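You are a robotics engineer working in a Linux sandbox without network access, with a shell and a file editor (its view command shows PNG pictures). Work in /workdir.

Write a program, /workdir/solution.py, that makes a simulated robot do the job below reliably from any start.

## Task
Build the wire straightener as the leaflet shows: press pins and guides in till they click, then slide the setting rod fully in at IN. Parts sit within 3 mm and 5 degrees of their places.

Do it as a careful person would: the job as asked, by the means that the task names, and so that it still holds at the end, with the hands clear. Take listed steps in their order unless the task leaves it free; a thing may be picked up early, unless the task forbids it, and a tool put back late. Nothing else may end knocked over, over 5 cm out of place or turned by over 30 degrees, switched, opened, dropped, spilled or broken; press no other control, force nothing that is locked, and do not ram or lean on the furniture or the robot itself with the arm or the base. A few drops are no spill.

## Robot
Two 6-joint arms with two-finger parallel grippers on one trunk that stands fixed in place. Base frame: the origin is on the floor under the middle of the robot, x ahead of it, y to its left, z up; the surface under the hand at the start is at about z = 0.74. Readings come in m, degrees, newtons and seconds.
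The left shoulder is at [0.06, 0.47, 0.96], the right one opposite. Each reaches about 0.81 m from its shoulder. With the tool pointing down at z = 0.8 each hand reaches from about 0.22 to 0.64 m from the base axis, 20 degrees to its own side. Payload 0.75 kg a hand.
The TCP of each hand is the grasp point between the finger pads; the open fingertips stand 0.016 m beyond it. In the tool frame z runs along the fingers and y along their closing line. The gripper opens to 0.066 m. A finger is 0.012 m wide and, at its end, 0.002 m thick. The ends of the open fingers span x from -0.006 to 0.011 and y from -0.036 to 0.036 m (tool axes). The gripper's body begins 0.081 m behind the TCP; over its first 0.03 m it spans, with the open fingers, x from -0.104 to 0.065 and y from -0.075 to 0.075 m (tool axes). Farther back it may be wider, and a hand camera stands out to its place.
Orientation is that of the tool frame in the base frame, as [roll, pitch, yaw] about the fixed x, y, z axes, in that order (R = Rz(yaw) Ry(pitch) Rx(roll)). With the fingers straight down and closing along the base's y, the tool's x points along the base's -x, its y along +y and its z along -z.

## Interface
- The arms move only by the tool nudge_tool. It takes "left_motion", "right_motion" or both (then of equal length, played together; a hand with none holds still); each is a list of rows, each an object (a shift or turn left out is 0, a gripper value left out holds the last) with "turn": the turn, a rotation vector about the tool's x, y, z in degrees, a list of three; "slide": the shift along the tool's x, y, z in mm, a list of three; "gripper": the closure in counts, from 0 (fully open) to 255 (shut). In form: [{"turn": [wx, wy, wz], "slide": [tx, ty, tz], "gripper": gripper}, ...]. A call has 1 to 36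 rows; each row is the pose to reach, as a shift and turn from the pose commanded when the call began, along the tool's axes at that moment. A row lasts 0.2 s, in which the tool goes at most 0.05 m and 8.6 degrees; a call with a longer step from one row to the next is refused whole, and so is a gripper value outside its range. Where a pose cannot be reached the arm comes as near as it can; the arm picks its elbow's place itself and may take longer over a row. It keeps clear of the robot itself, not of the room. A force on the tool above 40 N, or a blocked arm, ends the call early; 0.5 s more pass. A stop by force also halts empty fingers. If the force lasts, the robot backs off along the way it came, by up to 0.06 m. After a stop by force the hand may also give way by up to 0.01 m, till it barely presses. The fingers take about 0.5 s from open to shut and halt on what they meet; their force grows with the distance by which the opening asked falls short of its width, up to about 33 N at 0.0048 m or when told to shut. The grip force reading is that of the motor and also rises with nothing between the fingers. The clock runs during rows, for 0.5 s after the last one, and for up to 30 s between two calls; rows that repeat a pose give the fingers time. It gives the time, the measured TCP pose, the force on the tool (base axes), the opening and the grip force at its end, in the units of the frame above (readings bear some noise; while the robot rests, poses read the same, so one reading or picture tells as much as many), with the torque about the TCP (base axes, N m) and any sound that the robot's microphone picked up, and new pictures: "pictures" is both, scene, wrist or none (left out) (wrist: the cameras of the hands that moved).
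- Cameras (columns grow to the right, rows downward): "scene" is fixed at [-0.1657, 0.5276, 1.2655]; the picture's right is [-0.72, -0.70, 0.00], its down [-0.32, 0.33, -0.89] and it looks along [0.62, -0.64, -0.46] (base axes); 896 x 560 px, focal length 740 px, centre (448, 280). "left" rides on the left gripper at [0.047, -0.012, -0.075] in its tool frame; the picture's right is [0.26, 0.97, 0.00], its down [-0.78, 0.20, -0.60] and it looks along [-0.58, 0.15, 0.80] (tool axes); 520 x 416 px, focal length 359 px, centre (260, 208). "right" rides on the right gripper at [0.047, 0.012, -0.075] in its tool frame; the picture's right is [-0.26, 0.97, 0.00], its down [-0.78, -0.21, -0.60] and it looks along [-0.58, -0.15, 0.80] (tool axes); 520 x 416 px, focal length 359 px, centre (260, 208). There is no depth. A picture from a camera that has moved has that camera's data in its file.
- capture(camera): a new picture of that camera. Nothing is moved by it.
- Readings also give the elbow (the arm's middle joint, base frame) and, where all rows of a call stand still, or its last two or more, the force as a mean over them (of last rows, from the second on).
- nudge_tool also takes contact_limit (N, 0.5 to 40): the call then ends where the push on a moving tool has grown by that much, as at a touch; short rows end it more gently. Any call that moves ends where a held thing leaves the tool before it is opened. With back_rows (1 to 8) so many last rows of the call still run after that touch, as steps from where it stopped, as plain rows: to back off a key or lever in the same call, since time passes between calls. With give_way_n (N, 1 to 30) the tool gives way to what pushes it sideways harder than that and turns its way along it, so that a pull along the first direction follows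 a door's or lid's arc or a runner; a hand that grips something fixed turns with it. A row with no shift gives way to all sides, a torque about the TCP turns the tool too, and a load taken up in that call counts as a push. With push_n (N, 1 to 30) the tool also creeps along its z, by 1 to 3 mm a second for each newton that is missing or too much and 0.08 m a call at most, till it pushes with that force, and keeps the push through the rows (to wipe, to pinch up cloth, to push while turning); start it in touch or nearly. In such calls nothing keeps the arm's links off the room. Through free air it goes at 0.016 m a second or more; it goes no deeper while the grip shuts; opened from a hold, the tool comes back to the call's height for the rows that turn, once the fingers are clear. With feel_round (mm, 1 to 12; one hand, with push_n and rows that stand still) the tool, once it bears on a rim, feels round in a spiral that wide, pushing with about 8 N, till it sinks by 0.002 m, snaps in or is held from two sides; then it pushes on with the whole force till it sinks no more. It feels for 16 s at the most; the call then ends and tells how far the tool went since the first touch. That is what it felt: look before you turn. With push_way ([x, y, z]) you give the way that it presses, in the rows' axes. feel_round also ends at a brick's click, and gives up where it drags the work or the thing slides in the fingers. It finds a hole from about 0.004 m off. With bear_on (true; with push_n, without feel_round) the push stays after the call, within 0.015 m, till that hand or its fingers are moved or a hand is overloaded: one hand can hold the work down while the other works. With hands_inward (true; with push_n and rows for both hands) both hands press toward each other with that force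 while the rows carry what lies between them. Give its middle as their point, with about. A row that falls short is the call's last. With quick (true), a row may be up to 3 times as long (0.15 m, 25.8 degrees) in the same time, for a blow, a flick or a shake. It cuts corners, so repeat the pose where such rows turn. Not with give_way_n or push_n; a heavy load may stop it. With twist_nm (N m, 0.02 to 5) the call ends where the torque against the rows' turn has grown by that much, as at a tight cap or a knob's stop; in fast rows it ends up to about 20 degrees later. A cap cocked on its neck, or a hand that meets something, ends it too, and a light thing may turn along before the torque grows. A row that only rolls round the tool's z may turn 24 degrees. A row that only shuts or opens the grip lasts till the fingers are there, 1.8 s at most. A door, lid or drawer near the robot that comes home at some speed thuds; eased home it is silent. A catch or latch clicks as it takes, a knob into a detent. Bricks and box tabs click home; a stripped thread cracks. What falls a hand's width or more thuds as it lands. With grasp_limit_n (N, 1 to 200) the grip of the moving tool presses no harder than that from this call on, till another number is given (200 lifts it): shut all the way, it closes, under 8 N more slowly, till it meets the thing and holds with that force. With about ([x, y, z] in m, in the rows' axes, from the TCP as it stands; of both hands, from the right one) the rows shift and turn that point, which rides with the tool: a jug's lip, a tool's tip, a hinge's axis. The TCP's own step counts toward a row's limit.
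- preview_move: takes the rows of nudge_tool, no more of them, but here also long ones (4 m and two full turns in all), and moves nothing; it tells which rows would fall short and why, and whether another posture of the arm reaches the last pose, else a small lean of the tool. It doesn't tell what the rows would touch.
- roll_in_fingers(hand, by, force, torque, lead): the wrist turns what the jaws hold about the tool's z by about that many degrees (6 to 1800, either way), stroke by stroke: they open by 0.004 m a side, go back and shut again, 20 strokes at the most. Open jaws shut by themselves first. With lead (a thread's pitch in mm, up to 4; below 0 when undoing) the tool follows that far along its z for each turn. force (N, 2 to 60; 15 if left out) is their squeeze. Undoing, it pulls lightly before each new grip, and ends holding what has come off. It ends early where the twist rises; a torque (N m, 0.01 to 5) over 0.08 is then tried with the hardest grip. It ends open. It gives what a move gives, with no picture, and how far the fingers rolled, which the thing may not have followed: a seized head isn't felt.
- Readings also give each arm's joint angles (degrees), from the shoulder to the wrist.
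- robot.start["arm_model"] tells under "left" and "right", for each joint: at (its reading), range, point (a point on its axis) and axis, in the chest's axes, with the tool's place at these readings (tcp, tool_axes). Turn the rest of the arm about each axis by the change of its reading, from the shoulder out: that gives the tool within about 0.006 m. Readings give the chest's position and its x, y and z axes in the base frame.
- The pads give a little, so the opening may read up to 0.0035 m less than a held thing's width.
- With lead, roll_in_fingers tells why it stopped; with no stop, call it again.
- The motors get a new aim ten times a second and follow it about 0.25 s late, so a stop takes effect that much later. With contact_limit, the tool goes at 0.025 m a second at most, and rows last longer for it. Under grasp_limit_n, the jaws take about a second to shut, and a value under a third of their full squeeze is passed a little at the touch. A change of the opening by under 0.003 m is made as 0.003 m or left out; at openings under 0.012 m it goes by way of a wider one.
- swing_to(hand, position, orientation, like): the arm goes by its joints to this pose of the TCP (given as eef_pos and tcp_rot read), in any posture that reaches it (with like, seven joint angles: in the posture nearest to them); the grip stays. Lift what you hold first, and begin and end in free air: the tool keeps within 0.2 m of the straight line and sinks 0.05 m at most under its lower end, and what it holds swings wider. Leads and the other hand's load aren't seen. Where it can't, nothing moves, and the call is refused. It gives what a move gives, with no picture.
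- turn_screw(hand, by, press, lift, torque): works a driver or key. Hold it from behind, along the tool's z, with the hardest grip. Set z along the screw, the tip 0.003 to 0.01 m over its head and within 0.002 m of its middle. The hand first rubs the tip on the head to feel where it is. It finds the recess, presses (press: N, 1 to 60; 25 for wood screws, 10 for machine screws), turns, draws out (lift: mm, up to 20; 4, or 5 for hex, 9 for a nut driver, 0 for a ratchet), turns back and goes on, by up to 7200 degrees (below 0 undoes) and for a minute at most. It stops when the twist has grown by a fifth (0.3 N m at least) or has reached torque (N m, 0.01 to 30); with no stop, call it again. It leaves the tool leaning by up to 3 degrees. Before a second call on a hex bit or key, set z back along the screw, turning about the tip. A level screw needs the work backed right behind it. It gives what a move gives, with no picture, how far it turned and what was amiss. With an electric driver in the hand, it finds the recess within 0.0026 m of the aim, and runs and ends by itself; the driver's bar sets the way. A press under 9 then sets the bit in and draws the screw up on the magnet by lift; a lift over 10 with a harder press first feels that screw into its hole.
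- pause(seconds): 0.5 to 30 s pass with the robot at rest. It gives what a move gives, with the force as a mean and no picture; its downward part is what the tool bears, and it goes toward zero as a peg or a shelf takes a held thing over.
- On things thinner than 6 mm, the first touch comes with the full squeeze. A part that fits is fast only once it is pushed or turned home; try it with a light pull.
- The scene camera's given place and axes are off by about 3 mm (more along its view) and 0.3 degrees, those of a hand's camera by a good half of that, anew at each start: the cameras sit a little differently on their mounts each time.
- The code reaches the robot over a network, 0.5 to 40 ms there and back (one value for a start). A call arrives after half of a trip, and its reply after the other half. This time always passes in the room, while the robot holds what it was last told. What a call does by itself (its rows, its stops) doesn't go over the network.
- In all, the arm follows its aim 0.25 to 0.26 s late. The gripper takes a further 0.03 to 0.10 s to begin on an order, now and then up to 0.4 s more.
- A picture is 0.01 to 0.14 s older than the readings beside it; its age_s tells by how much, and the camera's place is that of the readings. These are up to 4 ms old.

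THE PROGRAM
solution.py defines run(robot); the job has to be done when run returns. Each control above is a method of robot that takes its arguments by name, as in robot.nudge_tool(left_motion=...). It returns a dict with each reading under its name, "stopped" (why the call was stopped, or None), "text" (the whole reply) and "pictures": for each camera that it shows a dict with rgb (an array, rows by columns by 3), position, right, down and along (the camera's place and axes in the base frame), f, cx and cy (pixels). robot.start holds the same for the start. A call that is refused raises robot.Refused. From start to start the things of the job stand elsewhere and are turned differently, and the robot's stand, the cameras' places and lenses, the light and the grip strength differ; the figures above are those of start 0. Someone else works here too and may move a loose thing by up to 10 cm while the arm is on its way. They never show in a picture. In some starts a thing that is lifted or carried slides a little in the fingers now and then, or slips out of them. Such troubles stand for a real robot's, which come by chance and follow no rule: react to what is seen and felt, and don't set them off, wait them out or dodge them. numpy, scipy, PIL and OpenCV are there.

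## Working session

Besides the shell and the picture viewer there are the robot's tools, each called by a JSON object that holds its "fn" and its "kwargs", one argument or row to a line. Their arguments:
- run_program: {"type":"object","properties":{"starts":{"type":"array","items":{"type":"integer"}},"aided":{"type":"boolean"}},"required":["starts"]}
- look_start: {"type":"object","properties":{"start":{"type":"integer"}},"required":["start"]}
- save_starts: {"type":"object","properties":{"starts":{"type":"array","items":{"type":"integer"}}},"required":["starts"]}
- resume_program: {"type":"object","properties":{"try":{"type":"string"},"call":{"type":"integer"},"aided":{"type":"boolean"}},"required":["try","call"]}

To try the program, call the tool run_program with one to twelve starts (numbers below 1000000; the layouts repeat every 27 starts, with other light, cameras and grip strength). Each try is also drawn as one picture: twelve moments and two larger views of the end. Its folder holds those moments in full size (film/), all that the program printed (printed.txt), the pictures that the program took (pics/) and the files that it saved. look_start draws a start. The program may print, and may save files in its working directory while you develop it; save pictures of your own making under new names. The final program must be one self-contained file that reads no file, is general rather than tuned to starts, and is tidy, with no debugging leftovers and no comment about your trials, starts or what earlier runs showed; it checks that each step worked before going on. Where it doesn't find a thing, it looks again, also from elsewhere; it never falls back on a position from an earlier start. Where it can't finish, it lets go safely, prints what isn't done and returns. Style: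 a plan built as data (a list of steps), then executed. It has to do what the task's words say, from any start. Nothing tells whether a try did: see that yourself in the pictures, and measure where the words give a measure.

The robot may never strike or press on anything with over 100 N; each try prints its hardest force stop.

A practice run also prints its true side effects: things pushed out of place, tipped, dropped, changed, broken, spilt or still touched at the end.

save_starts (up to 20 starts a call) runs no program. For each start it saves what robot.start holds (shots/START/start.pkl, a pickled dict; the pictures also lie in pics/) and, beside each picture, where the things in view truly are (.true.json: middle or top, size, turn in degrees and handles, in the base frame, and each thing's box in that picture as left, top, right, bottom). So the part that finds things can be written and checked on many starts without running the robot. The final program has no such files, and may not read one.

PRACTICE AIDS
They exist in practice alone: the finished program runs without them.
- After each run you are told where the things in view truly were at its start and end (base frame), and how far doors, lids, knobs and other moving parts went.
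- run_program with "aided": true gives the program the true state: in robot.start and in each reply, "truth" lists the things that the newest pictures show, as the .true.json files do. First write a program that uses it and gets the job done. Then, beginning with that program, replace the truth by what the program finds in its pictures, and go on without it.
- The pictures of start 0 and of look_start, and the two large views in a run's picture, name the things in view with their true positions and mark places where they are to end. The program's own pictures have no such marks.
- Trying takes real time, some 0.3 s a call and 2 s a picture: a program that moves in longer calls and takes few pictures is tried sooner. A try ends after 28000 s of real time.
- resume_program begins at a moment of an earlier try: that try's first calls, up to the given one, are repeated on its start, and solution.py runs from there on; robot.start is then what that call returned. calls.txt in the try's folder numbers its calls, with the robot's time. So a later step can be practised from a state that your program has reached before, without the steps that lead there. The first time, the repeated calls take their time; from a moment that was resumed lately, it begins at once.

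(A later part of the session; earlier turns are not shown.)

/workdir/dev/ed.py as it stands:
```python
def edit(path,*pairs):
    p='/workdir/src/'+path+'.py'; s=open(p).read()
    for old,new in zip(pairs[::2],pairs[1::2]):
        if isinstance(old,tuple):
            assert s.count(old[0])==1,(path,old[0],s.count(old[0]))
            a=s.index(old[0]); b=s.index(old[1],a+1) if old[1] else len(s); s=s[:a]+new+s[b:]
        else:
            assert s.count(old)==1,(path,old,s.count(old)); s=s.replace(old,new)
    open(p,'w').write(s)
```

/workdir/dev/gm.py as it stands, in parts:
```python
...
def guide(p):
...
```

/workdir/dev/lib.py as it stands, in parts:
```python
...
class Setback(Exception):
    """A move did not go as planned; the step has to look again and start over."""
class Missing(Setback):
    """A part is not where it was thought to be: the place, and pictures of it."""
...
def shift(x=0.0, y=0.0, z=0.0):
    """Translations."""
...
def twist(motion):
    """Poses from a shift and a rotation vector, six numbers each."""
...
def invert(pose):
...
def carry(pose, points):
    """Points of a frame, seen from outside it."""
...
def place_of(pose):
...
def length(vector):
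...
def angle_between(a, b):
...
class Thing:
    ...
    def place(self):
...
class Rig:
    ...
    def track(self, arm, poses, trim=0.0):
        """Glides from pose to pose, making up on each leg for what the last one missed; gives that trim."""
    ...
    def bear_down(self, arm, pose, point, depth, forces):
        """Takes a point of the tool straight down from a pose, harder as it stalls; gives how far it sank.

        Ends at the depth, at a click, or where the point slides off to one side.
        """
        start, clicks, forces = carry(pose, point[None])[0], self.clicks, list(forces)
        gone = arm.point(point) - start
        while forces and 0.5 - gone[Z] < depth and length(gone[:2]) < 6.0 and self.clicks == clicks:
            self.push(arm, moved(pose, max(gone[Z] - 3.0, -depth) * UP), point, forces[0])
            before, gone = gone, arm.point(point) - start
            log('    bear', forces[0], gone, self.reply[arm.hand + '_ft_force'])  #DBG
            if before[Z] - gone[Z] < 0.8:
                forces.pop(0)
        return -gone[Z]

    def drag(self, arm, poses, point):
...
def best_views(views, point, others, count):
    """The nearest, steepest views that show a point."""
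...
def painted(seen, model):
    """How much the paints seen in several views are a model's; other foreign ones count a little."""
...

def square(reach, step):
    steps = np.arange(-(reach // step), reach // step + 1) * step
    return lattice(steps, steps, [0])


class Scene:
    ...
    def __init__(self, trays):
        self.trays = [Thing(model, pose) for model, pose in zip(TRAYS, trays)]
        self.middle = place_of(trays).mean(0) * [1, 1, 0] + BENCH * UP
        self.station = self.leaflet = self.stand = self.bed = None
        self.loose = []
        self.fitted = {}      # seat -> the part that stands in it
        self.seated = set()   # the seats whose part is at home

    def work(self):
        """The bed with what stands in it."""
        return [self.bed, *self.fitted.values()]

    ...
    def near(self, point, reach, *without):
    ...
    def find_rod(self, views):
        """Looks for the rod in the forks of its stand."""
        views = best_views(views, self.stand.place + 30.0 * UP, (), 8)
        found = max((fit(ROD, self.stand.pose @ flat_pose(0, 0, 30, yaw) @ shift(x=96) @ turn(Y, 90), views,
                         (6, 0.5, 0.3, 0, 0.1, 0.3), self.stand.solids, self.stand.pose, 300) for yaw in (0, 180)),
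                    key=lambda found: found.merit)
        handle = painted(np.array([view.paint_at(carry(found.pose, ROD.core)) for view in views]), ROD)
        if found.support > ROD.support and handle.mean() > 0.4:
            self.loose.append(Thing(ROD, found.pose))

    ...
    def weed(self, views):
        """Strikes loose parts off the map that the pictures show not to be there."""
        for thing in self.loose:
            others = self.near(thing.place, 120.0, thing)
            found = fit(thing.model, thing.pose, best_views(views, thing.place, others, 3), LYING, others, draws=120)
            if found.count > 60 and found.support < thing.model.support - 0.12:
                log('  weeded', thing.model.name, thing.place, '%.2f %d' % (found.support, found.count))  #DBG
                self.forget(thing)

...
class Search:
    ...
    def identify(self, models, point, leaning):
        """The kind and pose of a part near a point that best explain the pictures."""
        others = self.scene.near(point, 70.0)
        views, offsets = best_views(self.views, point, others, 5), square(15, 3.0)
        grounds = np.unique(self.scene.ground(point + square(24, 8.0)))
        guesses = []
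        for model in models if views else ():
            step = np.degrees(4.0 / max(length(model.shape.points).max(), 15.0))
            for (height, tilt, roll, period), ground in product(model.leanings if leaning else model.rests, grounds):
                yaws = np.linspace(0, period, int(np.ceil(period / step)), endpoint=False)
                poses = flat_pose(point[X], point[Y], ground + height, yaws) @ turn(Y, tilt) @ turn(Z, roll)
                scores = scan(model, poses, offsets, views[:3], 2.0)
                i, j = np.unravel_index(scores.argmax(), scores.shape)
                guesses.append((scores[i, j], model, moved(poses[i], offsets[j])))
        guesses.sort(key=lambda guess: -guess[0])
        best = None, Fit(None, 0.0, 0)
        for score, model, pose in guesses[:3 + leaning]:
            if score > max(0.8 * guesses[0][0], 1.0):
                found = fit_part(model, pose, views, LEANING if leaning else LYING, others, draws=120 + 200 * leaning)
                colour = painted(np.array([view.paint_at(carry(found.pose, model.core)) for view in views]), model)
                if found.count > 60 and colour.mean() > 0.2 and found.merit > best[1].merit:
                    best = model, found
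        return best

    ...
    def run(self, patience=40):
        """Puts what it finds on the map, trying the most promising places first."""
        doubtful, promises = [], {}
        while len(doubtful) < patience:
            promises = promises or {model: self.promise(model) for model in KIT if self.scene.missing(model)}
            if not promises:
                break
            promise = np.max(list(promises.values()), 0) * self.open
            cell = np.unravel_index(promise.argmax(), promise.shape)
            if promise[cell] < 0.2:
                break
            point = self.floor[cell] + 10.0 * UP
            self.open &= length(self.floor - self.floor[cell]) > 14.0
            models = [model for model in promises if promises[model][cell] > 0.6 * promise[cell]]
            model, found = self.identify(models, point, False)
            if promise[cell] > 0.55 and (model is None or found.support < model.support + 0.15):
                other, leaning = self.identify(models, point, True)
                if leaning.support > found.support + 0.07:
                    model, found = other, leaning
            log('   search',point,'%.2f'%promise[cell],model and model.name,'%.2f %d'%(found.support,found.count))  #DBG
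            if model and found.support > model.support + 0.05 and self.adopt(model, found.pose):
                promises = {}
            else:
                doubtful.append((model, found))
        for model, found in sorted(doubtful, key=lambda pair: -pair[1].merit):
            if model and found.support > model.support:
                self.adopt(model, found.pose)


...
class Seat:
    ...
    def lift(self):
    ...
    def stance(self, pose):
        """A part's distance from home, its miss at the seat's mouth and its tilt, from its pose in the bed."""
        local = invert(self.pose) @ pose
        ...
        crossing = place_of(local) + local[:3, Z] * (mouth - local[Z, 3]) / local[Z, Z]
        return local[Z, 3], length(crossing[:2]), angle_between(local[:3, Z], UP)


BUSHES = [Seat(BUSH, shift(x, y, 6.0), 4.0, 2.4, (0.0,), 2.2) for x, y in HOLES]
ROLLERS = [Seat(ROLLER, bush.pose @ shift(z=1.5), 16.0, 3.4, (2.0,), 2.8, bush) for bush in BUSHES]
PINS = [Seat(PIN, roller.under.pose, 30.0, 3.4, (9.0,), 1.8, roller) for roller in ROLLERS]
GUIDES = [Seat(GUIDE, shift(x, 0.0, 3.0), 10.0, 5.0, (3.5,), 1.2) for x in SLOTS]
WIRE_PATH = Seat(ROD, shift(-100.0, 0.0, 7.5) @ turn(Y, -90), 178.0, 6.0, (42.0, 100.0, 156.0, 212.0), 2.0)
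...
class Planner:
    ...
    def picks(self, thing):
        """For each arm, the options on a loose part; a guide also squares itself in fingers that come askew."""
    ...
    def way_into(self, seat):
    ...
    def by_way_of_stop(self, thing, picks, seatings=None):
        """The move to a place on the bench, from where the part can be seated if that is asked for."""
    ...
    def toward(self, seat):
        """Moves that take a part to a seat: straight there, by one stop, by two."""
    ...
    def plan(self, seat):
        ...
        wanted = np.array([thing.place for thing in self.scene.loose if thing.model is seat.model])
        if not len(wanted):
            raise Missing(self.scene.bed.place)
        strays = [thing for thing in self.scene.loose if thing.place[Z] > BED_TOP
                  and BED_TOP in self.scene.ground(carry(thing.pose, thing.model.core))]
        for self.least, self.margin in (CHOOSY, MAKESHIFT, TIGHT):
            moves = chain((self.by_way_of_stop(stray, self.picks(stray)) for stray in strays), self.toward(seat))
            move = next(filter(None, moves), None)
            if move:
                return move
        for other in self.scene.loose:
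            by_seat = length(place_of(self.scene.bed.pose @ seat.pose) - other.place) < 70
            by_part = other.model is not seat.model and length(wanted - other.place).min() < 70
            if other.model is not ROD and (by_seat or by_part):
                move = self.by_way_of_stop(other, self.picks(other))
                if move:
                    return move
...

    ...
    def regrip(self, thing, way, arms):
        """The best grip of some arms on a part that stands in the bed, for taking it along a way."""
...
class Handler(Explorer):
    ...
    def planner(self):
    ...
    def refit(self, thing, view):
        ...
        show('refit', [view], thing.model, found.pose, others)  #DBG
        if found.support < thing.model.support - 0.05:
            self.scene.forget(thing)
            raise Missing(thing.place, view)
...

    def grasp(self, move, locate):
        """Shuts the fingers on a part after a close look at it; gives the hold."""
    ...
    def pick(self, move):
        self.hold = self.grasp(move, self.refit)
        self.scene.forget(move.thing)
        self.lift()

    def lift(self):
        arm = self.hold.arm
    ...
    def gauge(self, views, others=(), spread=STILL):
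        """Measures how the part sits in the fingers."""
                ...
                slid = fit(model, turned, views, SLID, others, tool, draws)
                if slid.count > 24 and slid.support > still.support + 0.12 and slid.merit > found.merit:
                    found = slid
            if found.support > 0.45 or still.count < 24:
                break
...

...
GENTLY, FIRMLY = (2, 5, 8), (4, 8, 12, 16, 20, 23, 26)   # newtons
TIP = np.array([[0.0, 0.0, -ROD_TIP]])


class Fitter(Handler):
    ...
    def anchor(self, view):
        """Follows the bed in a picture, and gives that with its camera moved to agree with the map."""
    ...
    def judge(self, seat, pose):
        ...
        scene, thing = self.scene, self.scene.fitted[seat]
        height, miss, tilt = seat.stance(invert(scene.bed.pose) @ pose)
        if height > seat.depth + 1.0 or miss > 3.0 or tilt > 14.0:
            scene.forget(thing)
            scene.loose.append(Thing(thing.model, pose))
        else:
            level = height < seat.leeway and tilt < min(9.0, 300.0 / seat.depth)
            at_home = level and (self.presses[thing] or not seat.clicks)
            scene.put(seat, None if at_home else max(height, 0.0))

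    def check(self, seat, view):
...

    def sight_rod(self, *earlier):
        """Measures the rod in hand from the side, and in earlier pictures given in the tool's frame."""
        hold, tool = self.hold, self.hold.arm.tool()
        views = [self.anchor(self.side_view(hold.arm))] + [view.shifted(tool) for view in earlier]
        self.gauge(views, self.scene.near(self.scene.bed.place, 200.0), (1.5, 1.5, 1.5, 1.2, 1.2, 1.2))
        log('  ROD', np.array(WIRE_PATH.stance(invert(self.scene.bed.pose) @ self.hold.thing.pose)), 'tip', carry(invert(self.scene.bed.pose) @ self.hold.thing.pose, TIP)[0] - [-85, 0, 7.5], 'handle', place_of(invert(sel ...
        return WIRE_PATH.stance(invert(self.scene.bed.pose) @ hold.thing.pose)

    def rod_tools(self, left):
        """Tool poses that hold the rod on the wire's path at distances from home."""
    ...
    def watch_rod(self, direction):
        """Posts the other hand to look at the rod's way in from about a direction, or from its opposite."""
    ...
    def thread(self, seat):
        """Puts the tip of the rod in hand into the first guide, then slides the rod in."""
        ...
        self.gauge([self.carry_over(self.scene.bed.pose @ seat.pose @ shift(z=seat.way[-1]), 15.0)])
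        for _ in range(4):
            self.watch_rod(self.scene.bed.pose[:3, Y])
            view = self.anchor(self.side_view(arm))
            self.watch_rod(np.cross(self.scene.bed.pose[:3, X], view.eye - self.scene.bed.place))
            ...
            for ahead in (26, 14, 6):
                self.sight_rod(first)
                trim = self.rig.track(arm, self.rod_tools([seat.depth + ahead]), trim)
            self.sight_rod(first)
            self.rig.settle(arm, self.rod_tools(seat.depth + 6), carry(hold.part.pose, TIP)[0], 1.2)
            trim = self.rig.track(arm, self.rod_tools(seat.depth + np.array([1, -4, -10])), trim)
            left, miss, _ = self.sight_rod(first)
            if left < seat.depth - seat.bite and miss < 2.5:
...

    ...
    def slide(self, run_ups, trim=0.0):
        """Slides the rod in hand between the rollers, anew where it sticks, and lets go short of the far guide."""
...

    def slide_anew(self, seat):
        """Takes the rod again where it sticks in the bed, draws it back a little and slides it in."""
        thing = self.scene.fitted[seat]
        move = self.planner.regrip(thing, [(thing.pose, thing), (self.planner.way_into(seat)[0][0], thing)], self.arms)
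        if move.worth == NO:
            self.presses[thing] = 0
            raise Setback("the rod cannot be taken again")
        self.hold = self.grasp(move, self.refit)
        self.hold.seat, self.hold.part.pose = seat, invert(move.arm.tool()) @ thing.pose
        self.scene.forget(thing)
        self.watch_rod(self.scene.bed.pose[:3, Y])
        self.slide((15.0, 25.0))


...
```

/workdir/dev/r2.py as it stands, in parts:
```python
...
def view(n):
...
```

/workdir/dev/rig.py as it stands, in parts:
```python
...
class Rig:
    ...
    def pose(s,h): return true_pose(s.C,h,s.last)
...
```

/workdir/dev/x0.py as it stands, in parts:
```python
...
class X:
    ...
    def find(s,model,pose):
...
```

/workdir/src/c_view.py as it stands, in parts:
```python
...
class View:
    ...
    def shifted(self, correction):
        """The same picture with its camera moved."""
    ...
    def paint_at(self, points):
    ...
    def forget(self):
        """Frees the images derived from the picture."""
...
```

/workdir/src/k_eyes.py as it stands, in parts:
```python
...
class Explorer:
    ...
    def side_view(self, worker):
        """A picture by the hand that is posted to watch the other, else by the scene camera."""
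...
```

View /workdir/dbg/a.png

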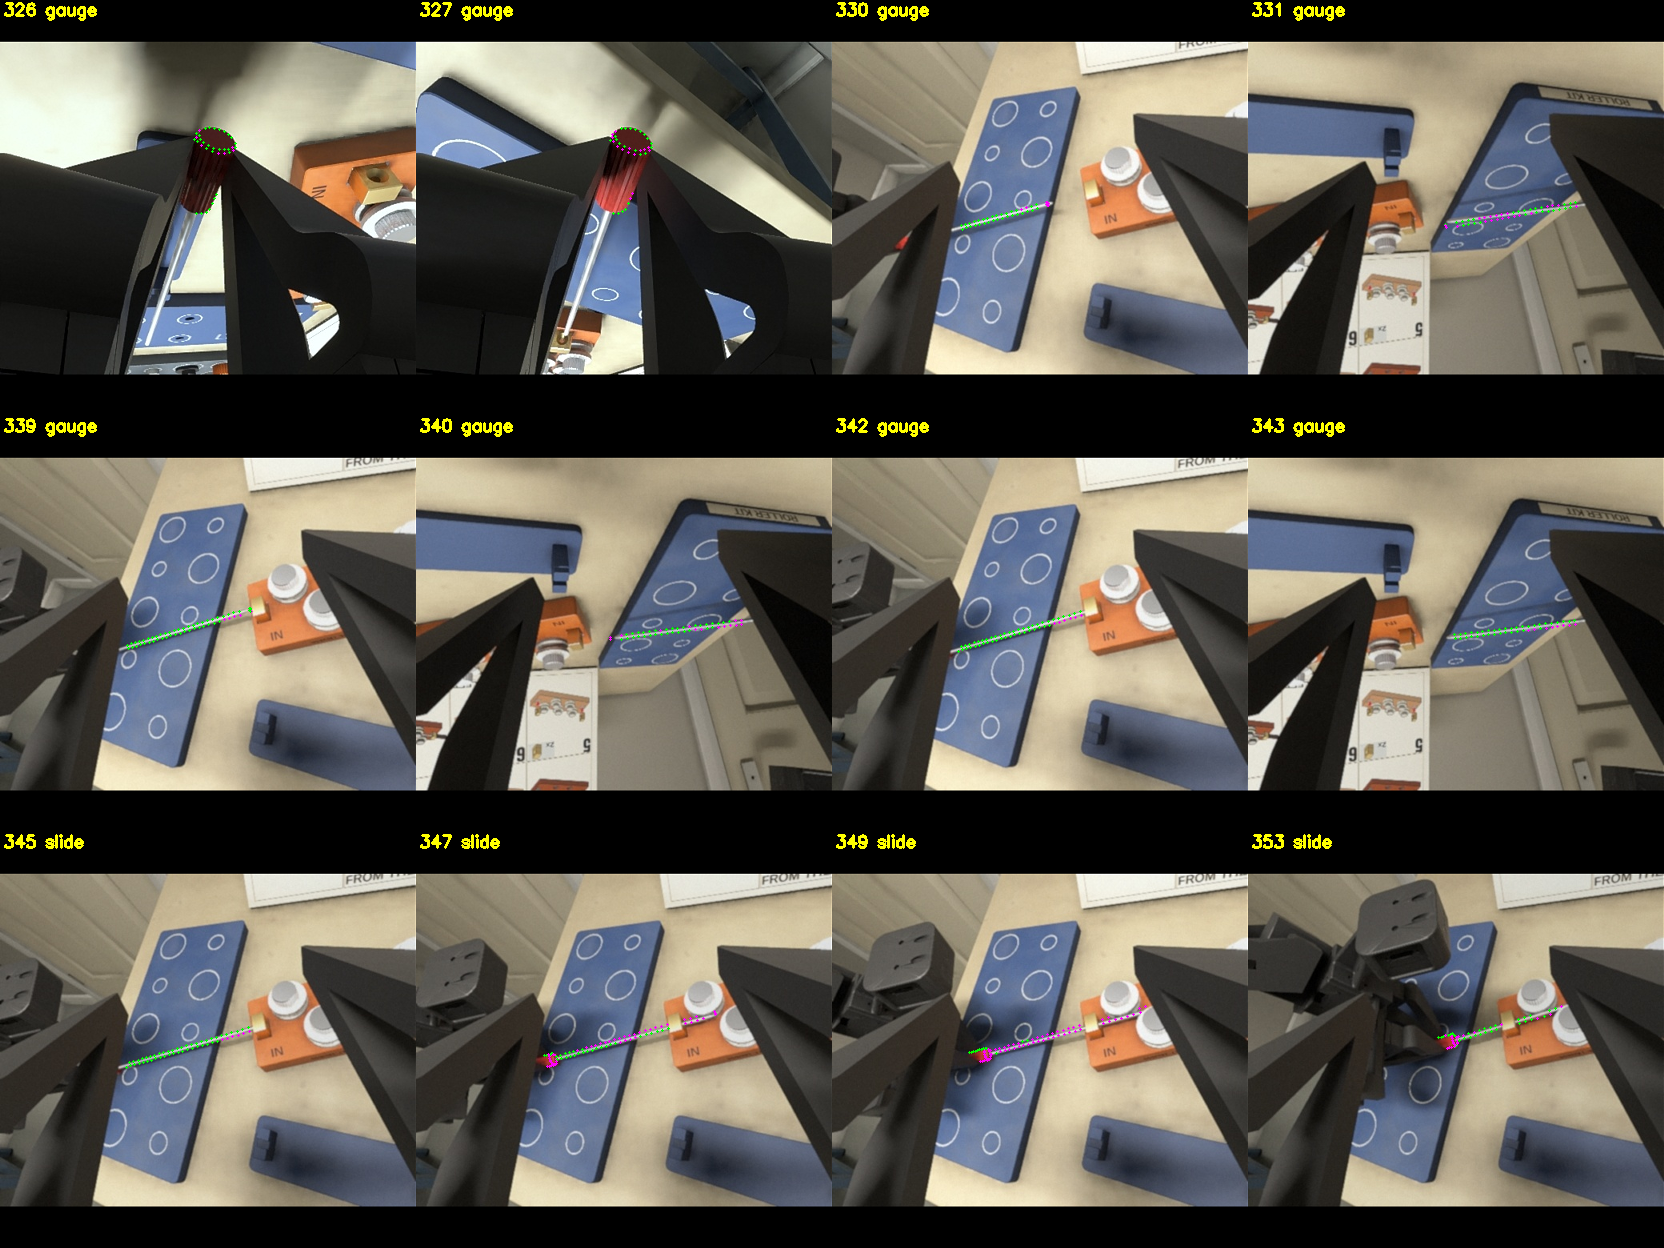

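```bash
cd /workdir/dev; export OMP_NUM_THREADS=1; cat > rs2.py <<'E'
import glob,re,sys,numpy as np
np.set_printoptions(precision=1,suppress=True,linewidth=200,sign=' ',floatmode='fixed')
num=lambda l:[float(x) for x in re.findall(r'-?\d+\.?\d*',l)]
for f in sorted(sum([glob.glob('/workdir/runs/%s_*/log.txt'%r) for r in sys.argv[1:]],[])):
    t=open(f).read(); i=t.find('MOVE rod')
    if i<0: continue
    on=False; cum=np.zeros(6); s=''; F=[]; z=[]; n=0; beds=[]
    for l in t[i:].split('\n'):
        if l.startswith('  post'): on=True; n+=1; s+=' %.1f'%num(l)[0]
        elif l.startswith('MOVE'): on=False; cum[:]=0; s=''
        elif l.startswith('  bed') and on and len(beds)<2: beds.append('%.2f/%d'%tuple(num(l)[-2:]))
        elif l.startswith('  gauge') and on and num(l)[7]>0.45: cum+=num(l)[:6]
        elif l.startswith('  ROD') and 60<num(l)[0]<160: F.append(num(l)[-1]); z.append(num(l)[8])
        elif 'CHECK rod' in l: break
    print(f.split('/')[-2].replace('start','').ljust(9),cum,'Fz',np.array(F[:3]),'z',np.array(z[:3]),s,beds)
E
python rs2.py 021 022 023 025 027
```

```text
021_13    [-1.0 -2.0 -2.1  0.1 -0.2  0.0] Fz [ 0.5  1.3  1.5] z [ 1.3  0.3  0.3]  2.7 1.8 ['0.70/207', '0.76/457']
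021_2     [ 1.5 -0.5 -1.6 -0.1 -1.1  0.6] Fz [ 1.3  2.3  1.2] z [-1.3 -1.1 -1.1]  2.7 2.6 ['0.61/484', '0.64/511']
021_25    [-1.2  1.1  0.9  0.4 -0.2  1.5] Fz [ 1.9  2.0  2.2] z [-1.2 -1.2 -1.2]  2.7 1.6 ['0.72/124', '0.79/431']
021_4     [ 0.0  0.0  0.0  0.0  0.0  0.0] Fz [] z []  []
021_5     [-3.3  1.1 -3.7  0.3  0.7 -0.0] Fz [ 1.0  2.0  2.6] z [ 1.1 -2.3 -1.3]  2.7 2.8 2.7 2.8 ['0.70/618', '0.67/717']
022_15    [ 1.4  1.1 -3.6  0.3 -1.1  1.0] Fz [ 1.1  1.3  1.7] z [-0.9 -0.4 -1.2]  2.7 2.6 ['0.69/464', '0.72/508']
022_18    [ 2.3  1.6 -3.0  0.0 -0.2  0.1] Fz [ 0.6  1.5  1.5] z [ 0.5 -0.5 -0.8]  2.7 2.2 ['0.60/190', '0.62/275']
022_19    [ 1.1 -0.3 -2.0  0.1  1.0 -0.5] Fz [-4.1 -3.8 -4.4] z [-0.6 -0.8 -1.0]  1.4 1.5 1.4 1.6 1.4 1.6 ['0.63/356', '0.73/380']
022_21    [-3.5  1.1 -4.4  0.1 -0.2  0.2] Fz [ 2.7  2.4  1.6] z [-1.1 -1.1 -0.3]  2.7 2.1 ['0.68/192', '0.65/262']
022_22    [ 0.5  1.0  0.6  0.0 -2.0  0.5] Fz [ 0.8  1.6  1.3] z [ 1.0 -1.5 -0.8]  2.7 1.2 2.7 1.2 ['0.71/668', '0.71/262']
022_23    [-1.0 -0.0 -1.5  0.0 -0.4 -0.1] Fz [ 0.1  1.7  1.3] z [-2.6 -1.1 -0.1]  2.7 2.2 ['0.69/388', '0.65/517']
022_24    [ 0.0  0.1 -2.0 -0.2  0.0 -0.2] Fz [ 1.9  2.1  3.0] z [-2.6 -1.2 -1.5]  2.7 2.0 ['0.69/332', '0.74/442']
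022_26    [-2.0  0.4  0.4 -0.2 -1.2  1.1] Fz [ 1.7  1.4  0.9] z [-2.4 -1.4 -0.0]  2.7 1.5 ['0.75/162', '0.80/280']
022_31    [-0.2 -0.7  0.2  0.1  0.0  0.1] Fz [ 1.8  1.0  2.1] z [-1.0 -1.4 -0.9]  2.7 1.7 ['0.71/236', '0.75/351']
023_110   [-2.3  2.7 -4.3  0.1 -0.2  1.1] Fz [ 2.7  3.0  1.9] z [-0.4 -1.9 -0.5]  2.7 2.6 ['0.59/282', '0.66/523']
023_111   [ 0.5  0.2 -1.2  0.0  1.6 -0.5] Fz [ 1.6  1.6  1.5] z [-0.7  1.3 -1.3]  2.7 1.6 ['0.66/525', '0.74/274']
023_113   [-2.3  1.0 -1.9 -0.1 -0.1 -0.3] Fz [ 1.6  3.3  3.2] z [-0.2 -1.8 -0.8]  2.6 2.7 ['0.67/161', '0.68/562']
023_115   [-2.2  1.6 -1.5  0.5  0.2  1.0] Fz [ 1.4  1.5  0.9] z [ 1.0  0.2 -0.3]  2.1 0.3 2.1 0.7 2.1 0.7 2.1 0.7 ['0.71/405', '0.71/497']
023_116   [ 0.4  0.2  0.0 -0.1  2.7  0.3] Fz [-4.4 -2.8  2.2] z [-1.2  2.5  2.5]  1.7 1.6 ['0.66/480', '0.70/397']
023_125   [ 0.0  0.0  0.0  0.0  0.0  0.0] Fz [] z []  []
023_128   [-0.9  0.6 -0.8 -0.1  1.4 -0.2] Fz [ 2.1  1.9  3.0] z [-1.9 -0.3 -0.1]  2.7 2.9 ['0.71/270', '0.81/561']
025_1000  [-3.2 -1.4 -0.7  0.0  0.3  0.0] Fz [-4.9 -2.8 -4.3] z [ 1.3  0.1 -1.3]  1.8 1.6 ['0.56/390', '0.57/361']
025_1003  [-2.7  0.3 -1.4  0.1 -0.1  0.6] Fz [ 1.5  1.2  1.4] z [-2.6 -0.4 -0.1]  2.7 1.5 ['0.59/236', '0.70/492']
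025_1005  [-0.8 -1.2 -2.0 -0.2  0.6 -0.6] Fz [ 1.8  2.3  2.3] z [-0.3 -0.6 -0.6]  2.7 1.6 ['0.76/508', '0.78/437']
025_1008  [-0.8 -1.2 -2.6 -0.1  0.1  0.0] Fz [ 1.4  1.1  4.8] z [-0.2  0.1 -2.0]  2.7 1.2 ['0.73/543', '0.79/237']
025_1009  [ 0.5  0.3 -1.6  0.1 -0.3  0.3] Fz [ 0.9  2.2  3.0] z [ 1.1 -0.9 -1.0]  2.7 1.7 ['0.71/444', '0.71/463']
025_1010  [ 1.7 -0.1 -0.5  0.0 -0.5  0.2] Fz [ 0.6  1.4  1.9] z [ 0.9 -0.8 -0.5]  2.7 2.0 ['0.64/377', '0.63/303']
025_1011  [-0.1 -0.7 -1.4 -0.1  1.4 -0.7] Fz [ 2.0  1.8  1.8] z [-0.6 -3.7 -0.9]  2.7 1.6 ['0.71/490', '0.77/341']
025_1013  [-1.6 -2.3 -1.8 -0.1  1.2 -0.2] Fz [ 1.1  1.1  1.6] z [-0.5 -1.1 -0.1]  2.7 1.6 ['0.70/454', '0.76/424']
025_1016  [-1.3 -1.3 -0.8  0.0  1.2 -0.2] Fz [-4.3 -5.1 -6.2] z [ 1.1  0.6  0.6]  2.6 2.2 ['0.65/427', '0.67/563']
025_1018  [-1.2  0.7 -1.2  0.1  0.2 -0.8] Fz [-3.6 -4.3 -4.4] z [ 1.3  0.2  0.2]  1.4 1.6 ['0.65/314', '0.70/283']
027_1055  [-0.2  1.1 -3.1  0.1  0.1  0.2] Fz [ 1.1  2.3  1.4] z [ 0.1 -1.7 -0.0]  2.7 2.6 ['0.64/472', '0.63/514']
027_1056  [-0.2 -0.6 -1.6  0.0  0.1  0.1] Fz [ 0.8  0.9  1.3] z [-0.9 -0.3 -0.5]  2.7 1.6 ['0.70/529', '0.78/292']
027_1068  [ 0.8  0.8 -2.1  0.2  1.5  0.9] Fz [ 2.0  2.4  1.5] z [-1.3 -1.1 -0.5]  2.7 2.6 ['0.66/439', '0.74/524']
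027_1069  [-3.2 -3.2 -9.9 -0.2  3.3 -0.5] Fz [ 12.8  23.6  17.7] z [ 2.4  2.1  2.2]  2.7 1.6 ['0.58/204', '0.70/263']
027_1073  [-0.4  0.9 -2.2  0.4  2.3  0.6] Fz [ 2.1  2.2  1.4] z [-1.5 -0.9 -0.4]  2.7 2.9 2.7 2.9 ['0.60/272', '0.76/560']
027_1075  [ 0.7  0.4 -1.1  0.0  0.4 -0.2] Fz [ 1.7  0.7  0.7] z [-0.3 -0.8 -0.1]  2.7 1.2 ['0.74/552', '0.74/246']
027_1077  [ 2.0 -0.2 -2.6 -0.1 -0.3  0.0] Fz [ 2.6  1.2  1.8] z [-1.1 -1.5 -1.5]  2.7 2.0 ['0.60/394', '0.68/422']
```

```bash
cd /workdir; export OMP_NUM_THREADS=1; f=runs/027_start1069/log.txt; n=$(grep -n "POINT c1240" $f | head -1 | cut -d: -f1); tail -n +$n $f | grep -v "track\|settle\|aim\|sink" | awk '/^      #/{printf " %s", $1; next}{printf "\n%s", substr($0,1,110)}' | grep -v "^  bed\|refind" | head -70; python dev/ov.py 027_start1069 366:170 367:170 368:170 360:0 361:0 362:0
```

```text
POINT c1240 t1972 ('rod', 17) done 17
  PUSH 4.7 2.1 of 42.3 3.85
  PUSH 9.4 4.4 of 42.3 3.84
      [heard: pop]
  PUSH 14.1 8.0 of 42.3 10.24
      [heard: snap]
  CHECK rod [23.5  1.5  1.7] 0.45 97 2 #400 #401
SETBACK Missing [483.3 109.1 769.9]
  CHECK rod [20.9  1.5  1.2] 0.45 164 3 #405 #406 #407
  ASTRAY [25.7  0.6  4.5] 0.50 181 #408 #409 #410
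   search [475.3 131.1 766. ] 0.77 rod 0.53 300
REVIEW missing [0, 0, 0, 0, 0] bed [524.9  -7.9 762. ] -70.27
POINT c1272 t2032 ('rod', 17) done 17
MOVE rod left [476.6 126.9 762.5] [520.7 153.5 762.5] worth 11.5 tilt 0 t 2032
  refit rod [-0.7 -0.2  1.2] 0.62 57 #411
  gripped 11.5 of 13.0 from 29.0 [ 1.4 -1.2 -1.1]
      [heard: pop]
  gauge [ 0.5 -0.1  0.1  0.   0.9 -0. ] 0.70 0.70 44 #412
      [STOPPED stopped in row 18 (left hand): the held thing left the tool; the commanded pose is now the meas
SETBACK Setback stopped in row 18 (left hand): the held thing left the tool; the commanded pose is now the mea
GAVE UP
END cpu 232 sim 2051 calls 1282 rss 430
```

View /workdir/dbg/a.png

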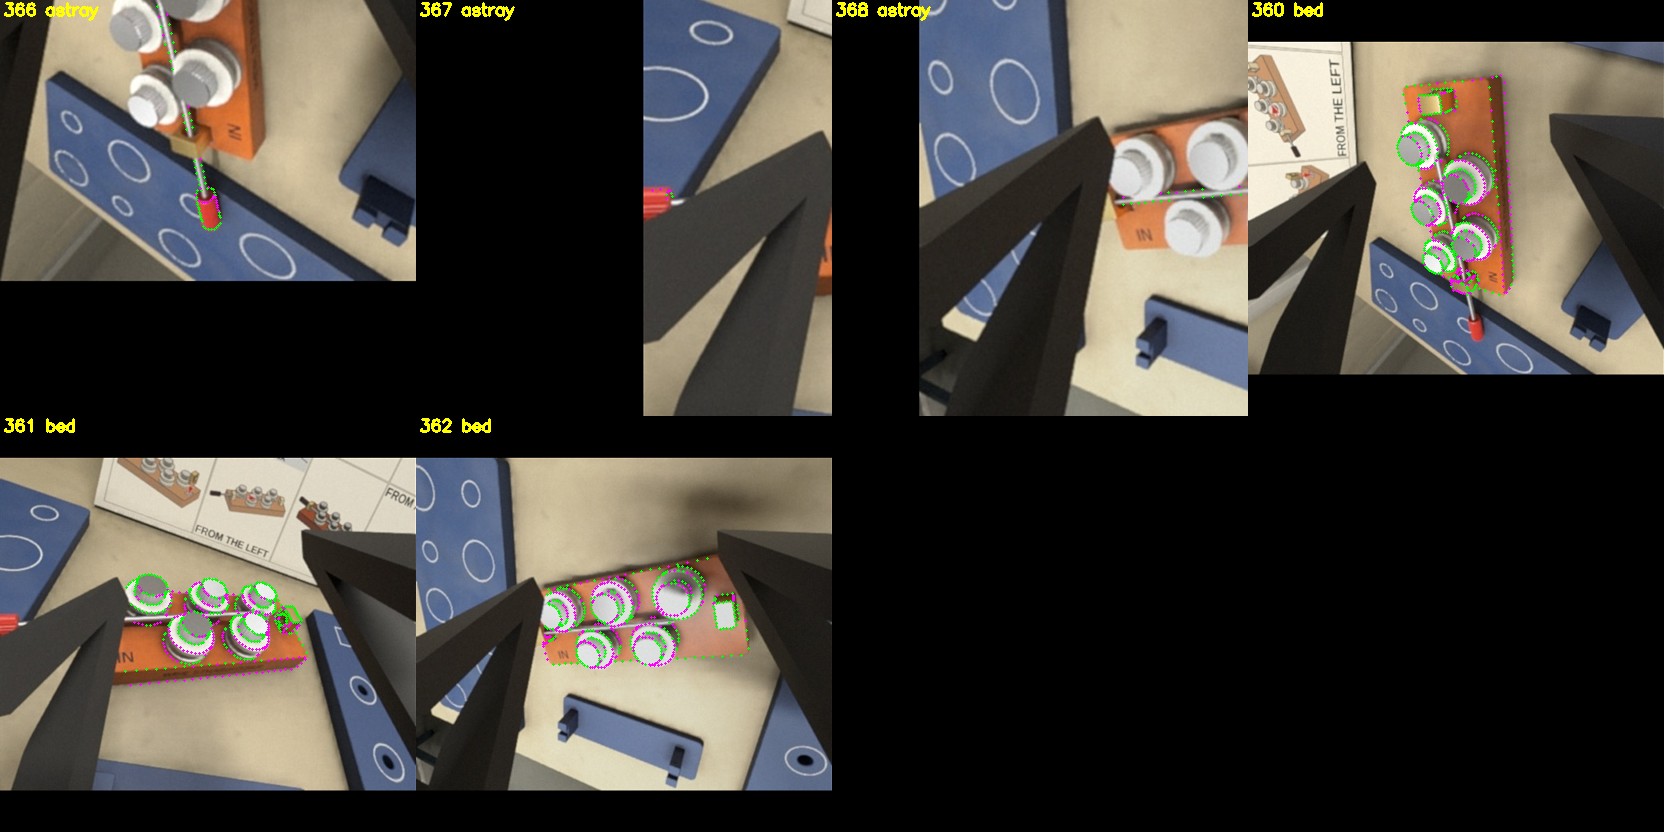

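```bash
cd /workdir; export OMP_NUM_THREADS=1; python - <<'E'
import sys; sys.path.insert(0,'dev')
from ed import edit
edit('m_work',
'''                if slid.count > 24 and slid.support > still.support + 0.12 and slid.merit > found.merit:
                    found = slid
''','''                least = max(found.merit, still.merit + 0.06 * length(place_of(slid.pose - pose)))
                if slid.count > 24 and slid.support > still.support + 0.12 and slid.merit > least:
                    found = slid
''',
'''        if found.support < thing.model.support - 0.05:
''','''        if found.support < self.scene.proof(thing.model) - 0.05:
''',
'''        self.scene.forget(move.thing)
        self.lift()
''','''        self.scene.forget(move.thing)
        self.scene.lenience = 0.0
        self.lift()
''',
'''        height, miss, tilt = seat.stance(invert(scene.bed.pose) @ pose)
        if height > seat.depth + 1.0 or miss > 3.0 or tilt > 14.0:
            scene.forget(thing)
            scene.loose.append(Thing(thing.model, pose))
        else:
            level = height < seat.leeway and tilt < min(9.0, 300.0 / seat.depth)
            at_home = level and (self.presses[thing] or not seat.clicks)
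            scene.put(seat, None if at_home else max(height, 0.0))
''','''        height, _, tilt = seat.stance(invert(scene.bed.pose) @ pose)
        if not seat.holds(invert(scene.bed.pose) @ pose):
            scene.forget(thing)
            scene.loose.append(Thing(thing.model, pose))
            return
        level = height < seat.leeway and tilt < min(9.0, 300.0 / seat.depth)
        at_home = level and (self.presses[thing] or not seat.clicks)
        scene.put(seat, None if at_home else max(height, 0.0))
        if seat.model is ROD and tilt > WEDGED:
            thing.pose = pose
''',
'''TIP = np.array([[0.0, 0.0, -ROD_TIP]])
''','''TIP = np.array([[0.0, 0.0, -ROD_TIP]])
WEDGED = 3.5   # a rod that slants by more degrees has left the rollers' grooves
''',
'''    def sight_rod(self, *earlier):
        """Measures the rod in hand from the side, and in earlier pictures given in the tool's frame."""
        hold, tool = self.hold, self.hold.arm.tool()
        views = [self.anchor(self.side_view(hold.arm))] + [view.shifted(tool) for view in earlier]
        self.gauge(views, self.scene.near(self.scene.bed.place, 200.0), (1.5, 1.5, 1.5, 1.2, 1.2, 1.2))
''','''    def sight_rod(self, earlier, handle):
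        """Measures the rod in hand from the side and in an earlier picture; its handle is known roughly.

        Both are given in the tool's frame.
        """
        hold, tool = self.hold, self.hold.arm.tool()
        self.gauge([self.anchor(self.side_view(hold.arm)), earlier.shifted(tool)],
                   self.scene.near(self.scene.bed.place, 200.0), (1.5, 1.5, 1.5, 1.2, 1.2, 1.2))
        off = carry(invert(hold.part.pose), handle[None])[0] * [1, 1, 0]
        swing = np.degrees(np.cross(UP, off) / ROD_TIP) * max(0.0, 1.0 - 4.0 / (length(off) + 1e-6))
        hold.part.pose = hold.part.pose @ shift(*TIP[0]) @ twist(np.append([0, 0, 0], swing)) @ shift(*-TIP[0])
''',
'''        for _ in range(4):
            self.watch_rod(self.scene.bed.pose[:3, Y])
''','''        handle = hold.part.place.copy()
        for _ in range(4):
            self.watch_rod(self.scene.bed.pose[:3, Y])
''',
'''                self.sight_rod(first)
                trim = self.rig.track(arm, self.rod_tools([seat.depth + ahead]), trim)
            self.sight_rod(first)
''','''                self.sight_rod(first, handle)
                trim = self.rig.track(arm, self.rod_tools([seat.depth + ahead]), trim)
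            self.sight_rod(first, handle)
''',
'''left, miss, _ = self.sight_rod(first)''','''left, miss, _ = self.sight_rod(first, handle)''',
'''    def slide_anew(self, seat):
        """Takes the rod again where it sticks in the bed, draws it back a little and slides it in."""
        thing = self.scene.fitted[seat]
        move = self.planner.regrip(thing, [(thing.pose, thing), (self.planner.way_into(seat)[0][0], thing)], self.arms)
        if move.worth == NO:
            self.presses[thing] = 0
            raise Setback("the rod cannot be taken again")
        self.hold = self.grasp(move, self.refit)
        self.hold.seat, self.hold.part.pose = seat, invert(move.arm.tool()) @ thing.pose
        self.scene.forget(thing)
        self.watch_rod(self.scene.bed.pose[:3, Y])
        self.slide((15.0, 25.0))
''','''    def slide_anew(self, seat, from_outside):
        """Takes the rod again where it sticks in the bed, draws it back a little or right out, and slides it in."""
        thing, left = self.scene.fitted[seat], self.scene.left(seat)
        way = [(pose, thing) for pose, *_ in self.planner.way_into(seat)[:None if from_outside else 1]]
        move = self.planner.regrip(thing, [(thing.pose, thing)] + way, self.arms)
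        if move.worth == NO:
            self.presses[thing] = 0
            raise Setback("the rod cannot be taken again")
        hold = self.hold = self.grasp(move, self.refit)
        hold.seat, hold.part.pose = seat, invert(move.arm.tool()) @ thing.pose
        self.scene.forget(thing)
        if from_outside:
            self.rig.track(move.arm, self.rod_tools(np.linspace(left, seat.way[-1], 9)[1:]))
            hold.seat = None
            self.thread(seat)
        else:
            self.watch_rod(self.scene.bed.pose[:3, Y])
            self.slide((15.0, 25.0))
''')
edit('i_grips',
'''        return local[Z, 3], length(crossing[:2]), angle_between(local[:3, Z], UP)
''','''        return local[Z, 3], length(crossing[:2]), angle_between(local[:3, Z], UP)

    def holds(self, pose):
        """Whether a part at a pose in the bed has entered; a rod that near the hole cannot be beside its guide."""
        height, miss, tilt = self.stance(pose)
        return -8.0 < height <= self.depth + 1.0 and miss <= (8.0 if self.model is ROD else 3.0) and tilt <= 14.0
''',
'''        if not len(wanted):
            raise Missing(self.scene.bed.place)
        strays''','''        strays''',
'''            moves = chain((self.by_way_of_stop(stray, self.picks(stray)) for stray in strays), self.toward(seat))
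            move = next(filter(None, moves), None)
            if move:
                return move
''','''            moves = chain((self.by_way_of_stop(stray, self.picks(stray)) for stray in strays),
                          self.toward(seat) if len(wanted) else ())
            move = next(filter(None, moves), None)
            if move:
                return move
        if not len(wanted):
            raise Missing(self.scene.bed.place)
''')
edit('f_motion',
'''        """Takes a point of the tool straight down from a pose, harder as it stalls; gives how far it sank.

        Ends at the depth, at a click, or where the point slides off to one side.
''','''        """Takes a point of the tool straight down from a pose, harder as it stalls; gives how far it sank.

        Ends at the depth, at a click, or where the point slides off to one side, which counts against it.
''','''        return -gone[Z]
''','''        return -gone[Z] - max(0.0, length(gone[:2]) - 2.5)
''')
edit('h_find',
'''        self.seated = set()   # the seats whose part is at home
''','''        self.seated = set()   # the seats whose part is at home
        self.lenience = 0.0   # grows while a part stays lost
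''',
'''    def work(self):''','''    def proof(self, model):
        """The support from which a fit to a loose part counts."""
        return model.support - self.lenience

    def work(self):''',
'''            found = fit(thing.model, thing.pose, best_views(views, thing.place, others, 3), LYING, others, draws=120)
            if found.count > 60 and found.support < thing.model.support - 0.12:
''','''            near = best_views(views, thing.place, others, 3)
            found = fit(thing.model, thing.pose, near, LYING, others, draws=120)
            if (found.count > 60 and found.support < self.proof(thing.model) - 0.12
                    and colour_share(thing.model, thing.pose, near) < 0.2 + 0.3 * (found.support > 0.3) + 0.8 * (found.support <= 0.3)):
''',
'''def square(reach, step):''','''def colour_share(model, pose, views):
    """How much of a part at a pose has its colour in the pictures."""
    return painted(np.array([view.paint_at(carry(pose, model.core)) for view in views]), model).mean()


def square(reach, step):''',
'''        handle = painted(np.array([view.paint_at(carry(found.pose, ROD.core)) for view in views]), ROD)
        if found.support > ROD.support and handle.mean() > 0.4:
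''','''        if found.support > self.proof(ROD) and colour_share(ROD, found.pose, views) > 0.4:
''',
'''                colour = painted(np.array([view.paint_at(carry(found.pose, model.core)) for view in views]), model)
                if found.count > 60 and colour.mean() > 0.2 and found.merit > best[1].merit:
''','''                if found.count > 60 and colour_share(model, found.pose, views) > 0.2 and found.merit > best[1].merit:
''',
'''            if model and found.support > model.support:
''','''            if model and found.support > self.scene.proof(model):
''')
E
python dev/sm.py 025 | cut -c1-260; python dev/sm.py 027 | cut -c1-260
```

```text
025_start1000  1:bR@61.s4 2:bL@134.s4 3:bL@178.s4 4:bL@227.s5 5:bL@269.s4 6:rR@307.s14 7:rL@363.s16 8:rL>@417 9:rR@456.s14 10:rL@513.s14 11:rL@562!<Missing> 12:rL@599.s15 13:pR@660.s24*P 14:pR@753.s20*P 15:pR@842.s24*P 16:pR@920.s25*P 17:pR@999.s24*P 18:HAUL 1
025_start1003  1:bR@68.s4 2:bR@135.s4 3:bR@180.s4 4:bL>@218 5:bR@249.s4 6:bL@297.s4 7:rR@350.s16 8:rR@410.s16 9:rL@456.s15 10:rL>@504 11:rR@530.s14 12:rL@578.s14 13:pR@626.s21*P 14:pR@713.s20*P 15:pR@785.s21*P 16:pR@860..s20*P 17:pR@981.s23*P 18:HAUL 19:HAUL 2
025_start1005  1:bL@61.s4 2:bL@137.s4 3:bL@184.s4 4:bL@226.s5 5:bL@280.s4 6:rL@324.s15 7:rL@363.s14 8:rL@427.s15 9:rL@476.s15 10:rL@536.s16 11:pL@602.s20*P 12:pL@696.s20*P 13:pR@780.s20*P 14:pR@869.s20*P 15:pL@960..s23*P 16:gR>@1060 17:gL@1097.s7*P 18:gR@1181.
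025_start1008  1:bR@68.s4 2:bL@149.s4 3:bL@200.s4 4:bR@246.s4 5:bR>@287 6:bR@321.s4 7:rR@365.s16 8:rL@417.s15 9:rL@467.s16 10:rL@512.s15 11:rL>@567 12:rL@596.s14 13:pR@637.s20*P 14:pR@720.s20*P 15:pR@799.s26*P 16:pR@885.s22*P 17:pR>@957!<stopped in row 5 (righ
025_start1009  1:bL@68.s4 2:bL@144.s4 3:bL@186.s4 4:bR@228.s4 5:bL@277.s4 6:rL@329.s16 7:rL@386.s15 8:rL@442.s15 9:rL@490.s16 10:rL@539.s16 11:pR>@600 12:pL@638!<stopped in row 5 (left hand): held> 13:pL@686.s20*P 14:pR@769.s20*P 15:pR>@868 16:pL@908.s21*P 17:
025_start1010  1:bL@66..s4 2:bR@173.s5 3:bR@222.s4 4:bL@272.s5 5:bL@330.s4 6:rL@383.s14 7:rL@433.s14 8:rL>@490 9:rR@518!<Missing> 10:rR@559.s15 11:rL@604.s16 12:rL@664.s15 13:pR@708.s20*P 14:pR@787.s20*P 15:pR@866.s21*P 16:pR@936..s21*P 17:pR@1031!<no free way
025_start1011  1:rL>@62 2:bL@123.s4 3:bL@176.s4 4:bR@234.s4 5:bL@278.s4 6:bL@327.s4 7:rL@375.s16 8:rL@428.s15 9:rL@473.s16 10:rL@521.s16 11:rL@582.s16 12:pL@626..s21*P 13:pR@724.s20*P 14:pR@810.s20*P 15:pR@891!<out of reach> 16:pR@948.s22*P 17:pR@1029.s20*P 18
025_start1013  1:bR@61.s4 2:bL@141.s4 3:bL@199.s4 4:bL@241.s4 5:bR@282.s4 6:rR@330.s15 7:rL@377.s14 8:rL@428.s16 9:rR@482.s15 10:rL@542.s14 11:pR@613.s21*P 12:pR@707.s20*P 13:pL@787.s24*P 14:pR@866.s20*P 15:pR@950.s21*P 16:gR@1037.s8*P 17:gR>@1115 18:gL@1149.s
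025_start1016  1:bL@66.s4 2:bL@135.s4 3:bL@181.s6 4:bL@221.s4 5:bL@263.s4 6:rL@310.s15 7:rL@353.s16 8:rL@404.s15 9:rL@452.s14!<Missing> 10:rL@507.s16 11:pL@564.s20*P 12:pL@644.s20*P 13:pL@720.s23*P 14:pR@797.s20*P 15:pR@893.s20*P 16:gR>@993 17:gL@1027.s6*P 18:
025_start1018  1:bL@66.s4 2:bL@147.s4 3:bL@203.s5 4:bL@253.s5 5:bL@296.s5 6:rL@345.s16 7:rL@394.s16 8:rL@434.s15 9:rL@486.s14 10:rL@529.s16 11:pL@571.s20*P 12:pL@639!<left arm fell short> 13:pL@679.s21*P 14:pR@761.s20*P 15:pR@851.s20*P 16:pR@938.s20*P 17:HAUL 
027_start1055  1:bR@71.s4 2:bR@150.s5 3:bL@197.s4 4:bL@248.s4 5:bL@308.s4 6:rL@343.s14 7:rL@388.s15 8:rL@437.s15 9:rL@483.s15 10:rL@540.s14 11:pR@585!<bed is not where it was> 12:rL>@630 13:rR@678.....!<roller does not go in> 14:rR>@817 15:bL>@866 16:bR@906.s4
027_start1056  1:bR@69.s4 2:bL@140.s4 3:bL@185.s4 4:bL@224.s4 5:bL@260.s4 6:rL@305.s15 7:rL@368.s14 8:rL@420!<Missing> 9:rL@448.s14 10:rL@508..s16 11:rL@587.s16 12:pL@634.s24*P 13:pR@721.s20*P 14:pR@811.s20*P 15:pR@887.s20*P 16:pR@974.s20*P 17:gR>@1054 18:gR@1
027_start1060  1:bL@68.s3 2:bL@143.s4 3:bL@193.s4 4:bL@240.s4 5:bL@281.s4 6:rL@328.s16 7:rL@372.s15 8:rL@416.s14 9:rL@464.s16 10:rL@511.s15 11:pL@567!<stopped in row 6 (left hand): held>!<Missing> 12:pL@611.s21*P 13:pL@682.s23*P 14:pL>@756 15:pL@786..s20*P 16:
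027_start1068  1:bR@62.s5 2:bR@138.s4 3:bL@191.s4 4:bR@244.s4 5:bR>@294 6:bR@330.s4 7:rR@380.s14 8:rL@434.s16 9:rL@492.s1.s15 10:rL@568.s15 11:rL@625.s15 12:pR@685.s21*P 13:pR@771.s23*P 14:pR@852.s20*P 15:pR@929.s21*P 16:pR>@1023 17:pR@1055.s21*P 18:gR@1138.s8
027_start1069  1:bR@67.s5 2:bL@148.s4 3:bL@188.s5 4:bL@237.s5 5:bR@287.s5 6:rL@338.s16 7:rL@406.s15 8:rR@455.s14 9:rL@508.s16 10:rL>@564 11:rR@598.s16 12:pR@659.s19*P 13:pR@745.s20*P 14:pR@826.s24*P 15:pR@904!<fingers missed pin> 16:pR>@951 17:pR@985.s20*P 18:
027_start1070  1:bL@63.s4 2:bL@144.s4 3:bL@211.s5 4:bL@258.s4 5:bL@319.s4 6:rL@370.s16 7:rL@410!<Missing> 8:rL@514.s16 9:rL@573.s16 10:rL@632.s4!<Missing> 11:rL@786.!<something is in way of roller>!<Missing>!<Missing>!<Missing>!<Missing>!<Missing>!<Missing>!<M
027_start1071 !<cameras could not be calibrated>!<cameras could not be calibrated>!<cameras could not be calibrated> END cpu 23 sim 199 calls 79 rss 187
027_start1073  1:bR@67.s4 2:bR@139.s6 3:bR@180.s4 4:bR@225.s4 5:bR@275.s4 6:rR@309.s16 7:rR@362.s14 8:rL>@410 9:rR@447!<Missing> 10:rR@488.s15 11:rL>@551 12:rR@590.s16 13:rL>@652 14:rR@688.s16 15:pR@738.s20*P 16:pR@814.s20*P 17:pR@910.s21*P 18:pR@974.s21*P 19:
027_start1075  1:bR@65.s4 2:bL@139.s4 3:bL@198.s4 4:bL@244.s4 5:bL@290.s4 6:rR@336.s15 7:rL@385.s14 8:rL@438.s15 9:rR@485.s14 10:rL@534.s16 11:pR@588.s20*P 12:pR@679.s20*P 13:pR@768.s20*P 14:pR@874.s26*P 15:pR@959.s26*P 16:gR@1040.s6*P 17:gR>@1128 18:gL@1168.s
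027_start1077  1:bL@69.s4 2:bR@147.s4 3:bR@197.s4 4:bL@262.s5 5:bL@315.s4 6:rL@367.s15 7:rR@426.s16 8:rR@480.s15 9:rL@537.s15 10:rL@593.s15 11:pL@637.s24*P 12:pR@713.s20*P 13:pR@800.s20*P 14:pR@874.s20*P 15:pR@958.s20*P 16:gR>@1037 17:gL@1074.s6*P 18:gR@1158.s
```

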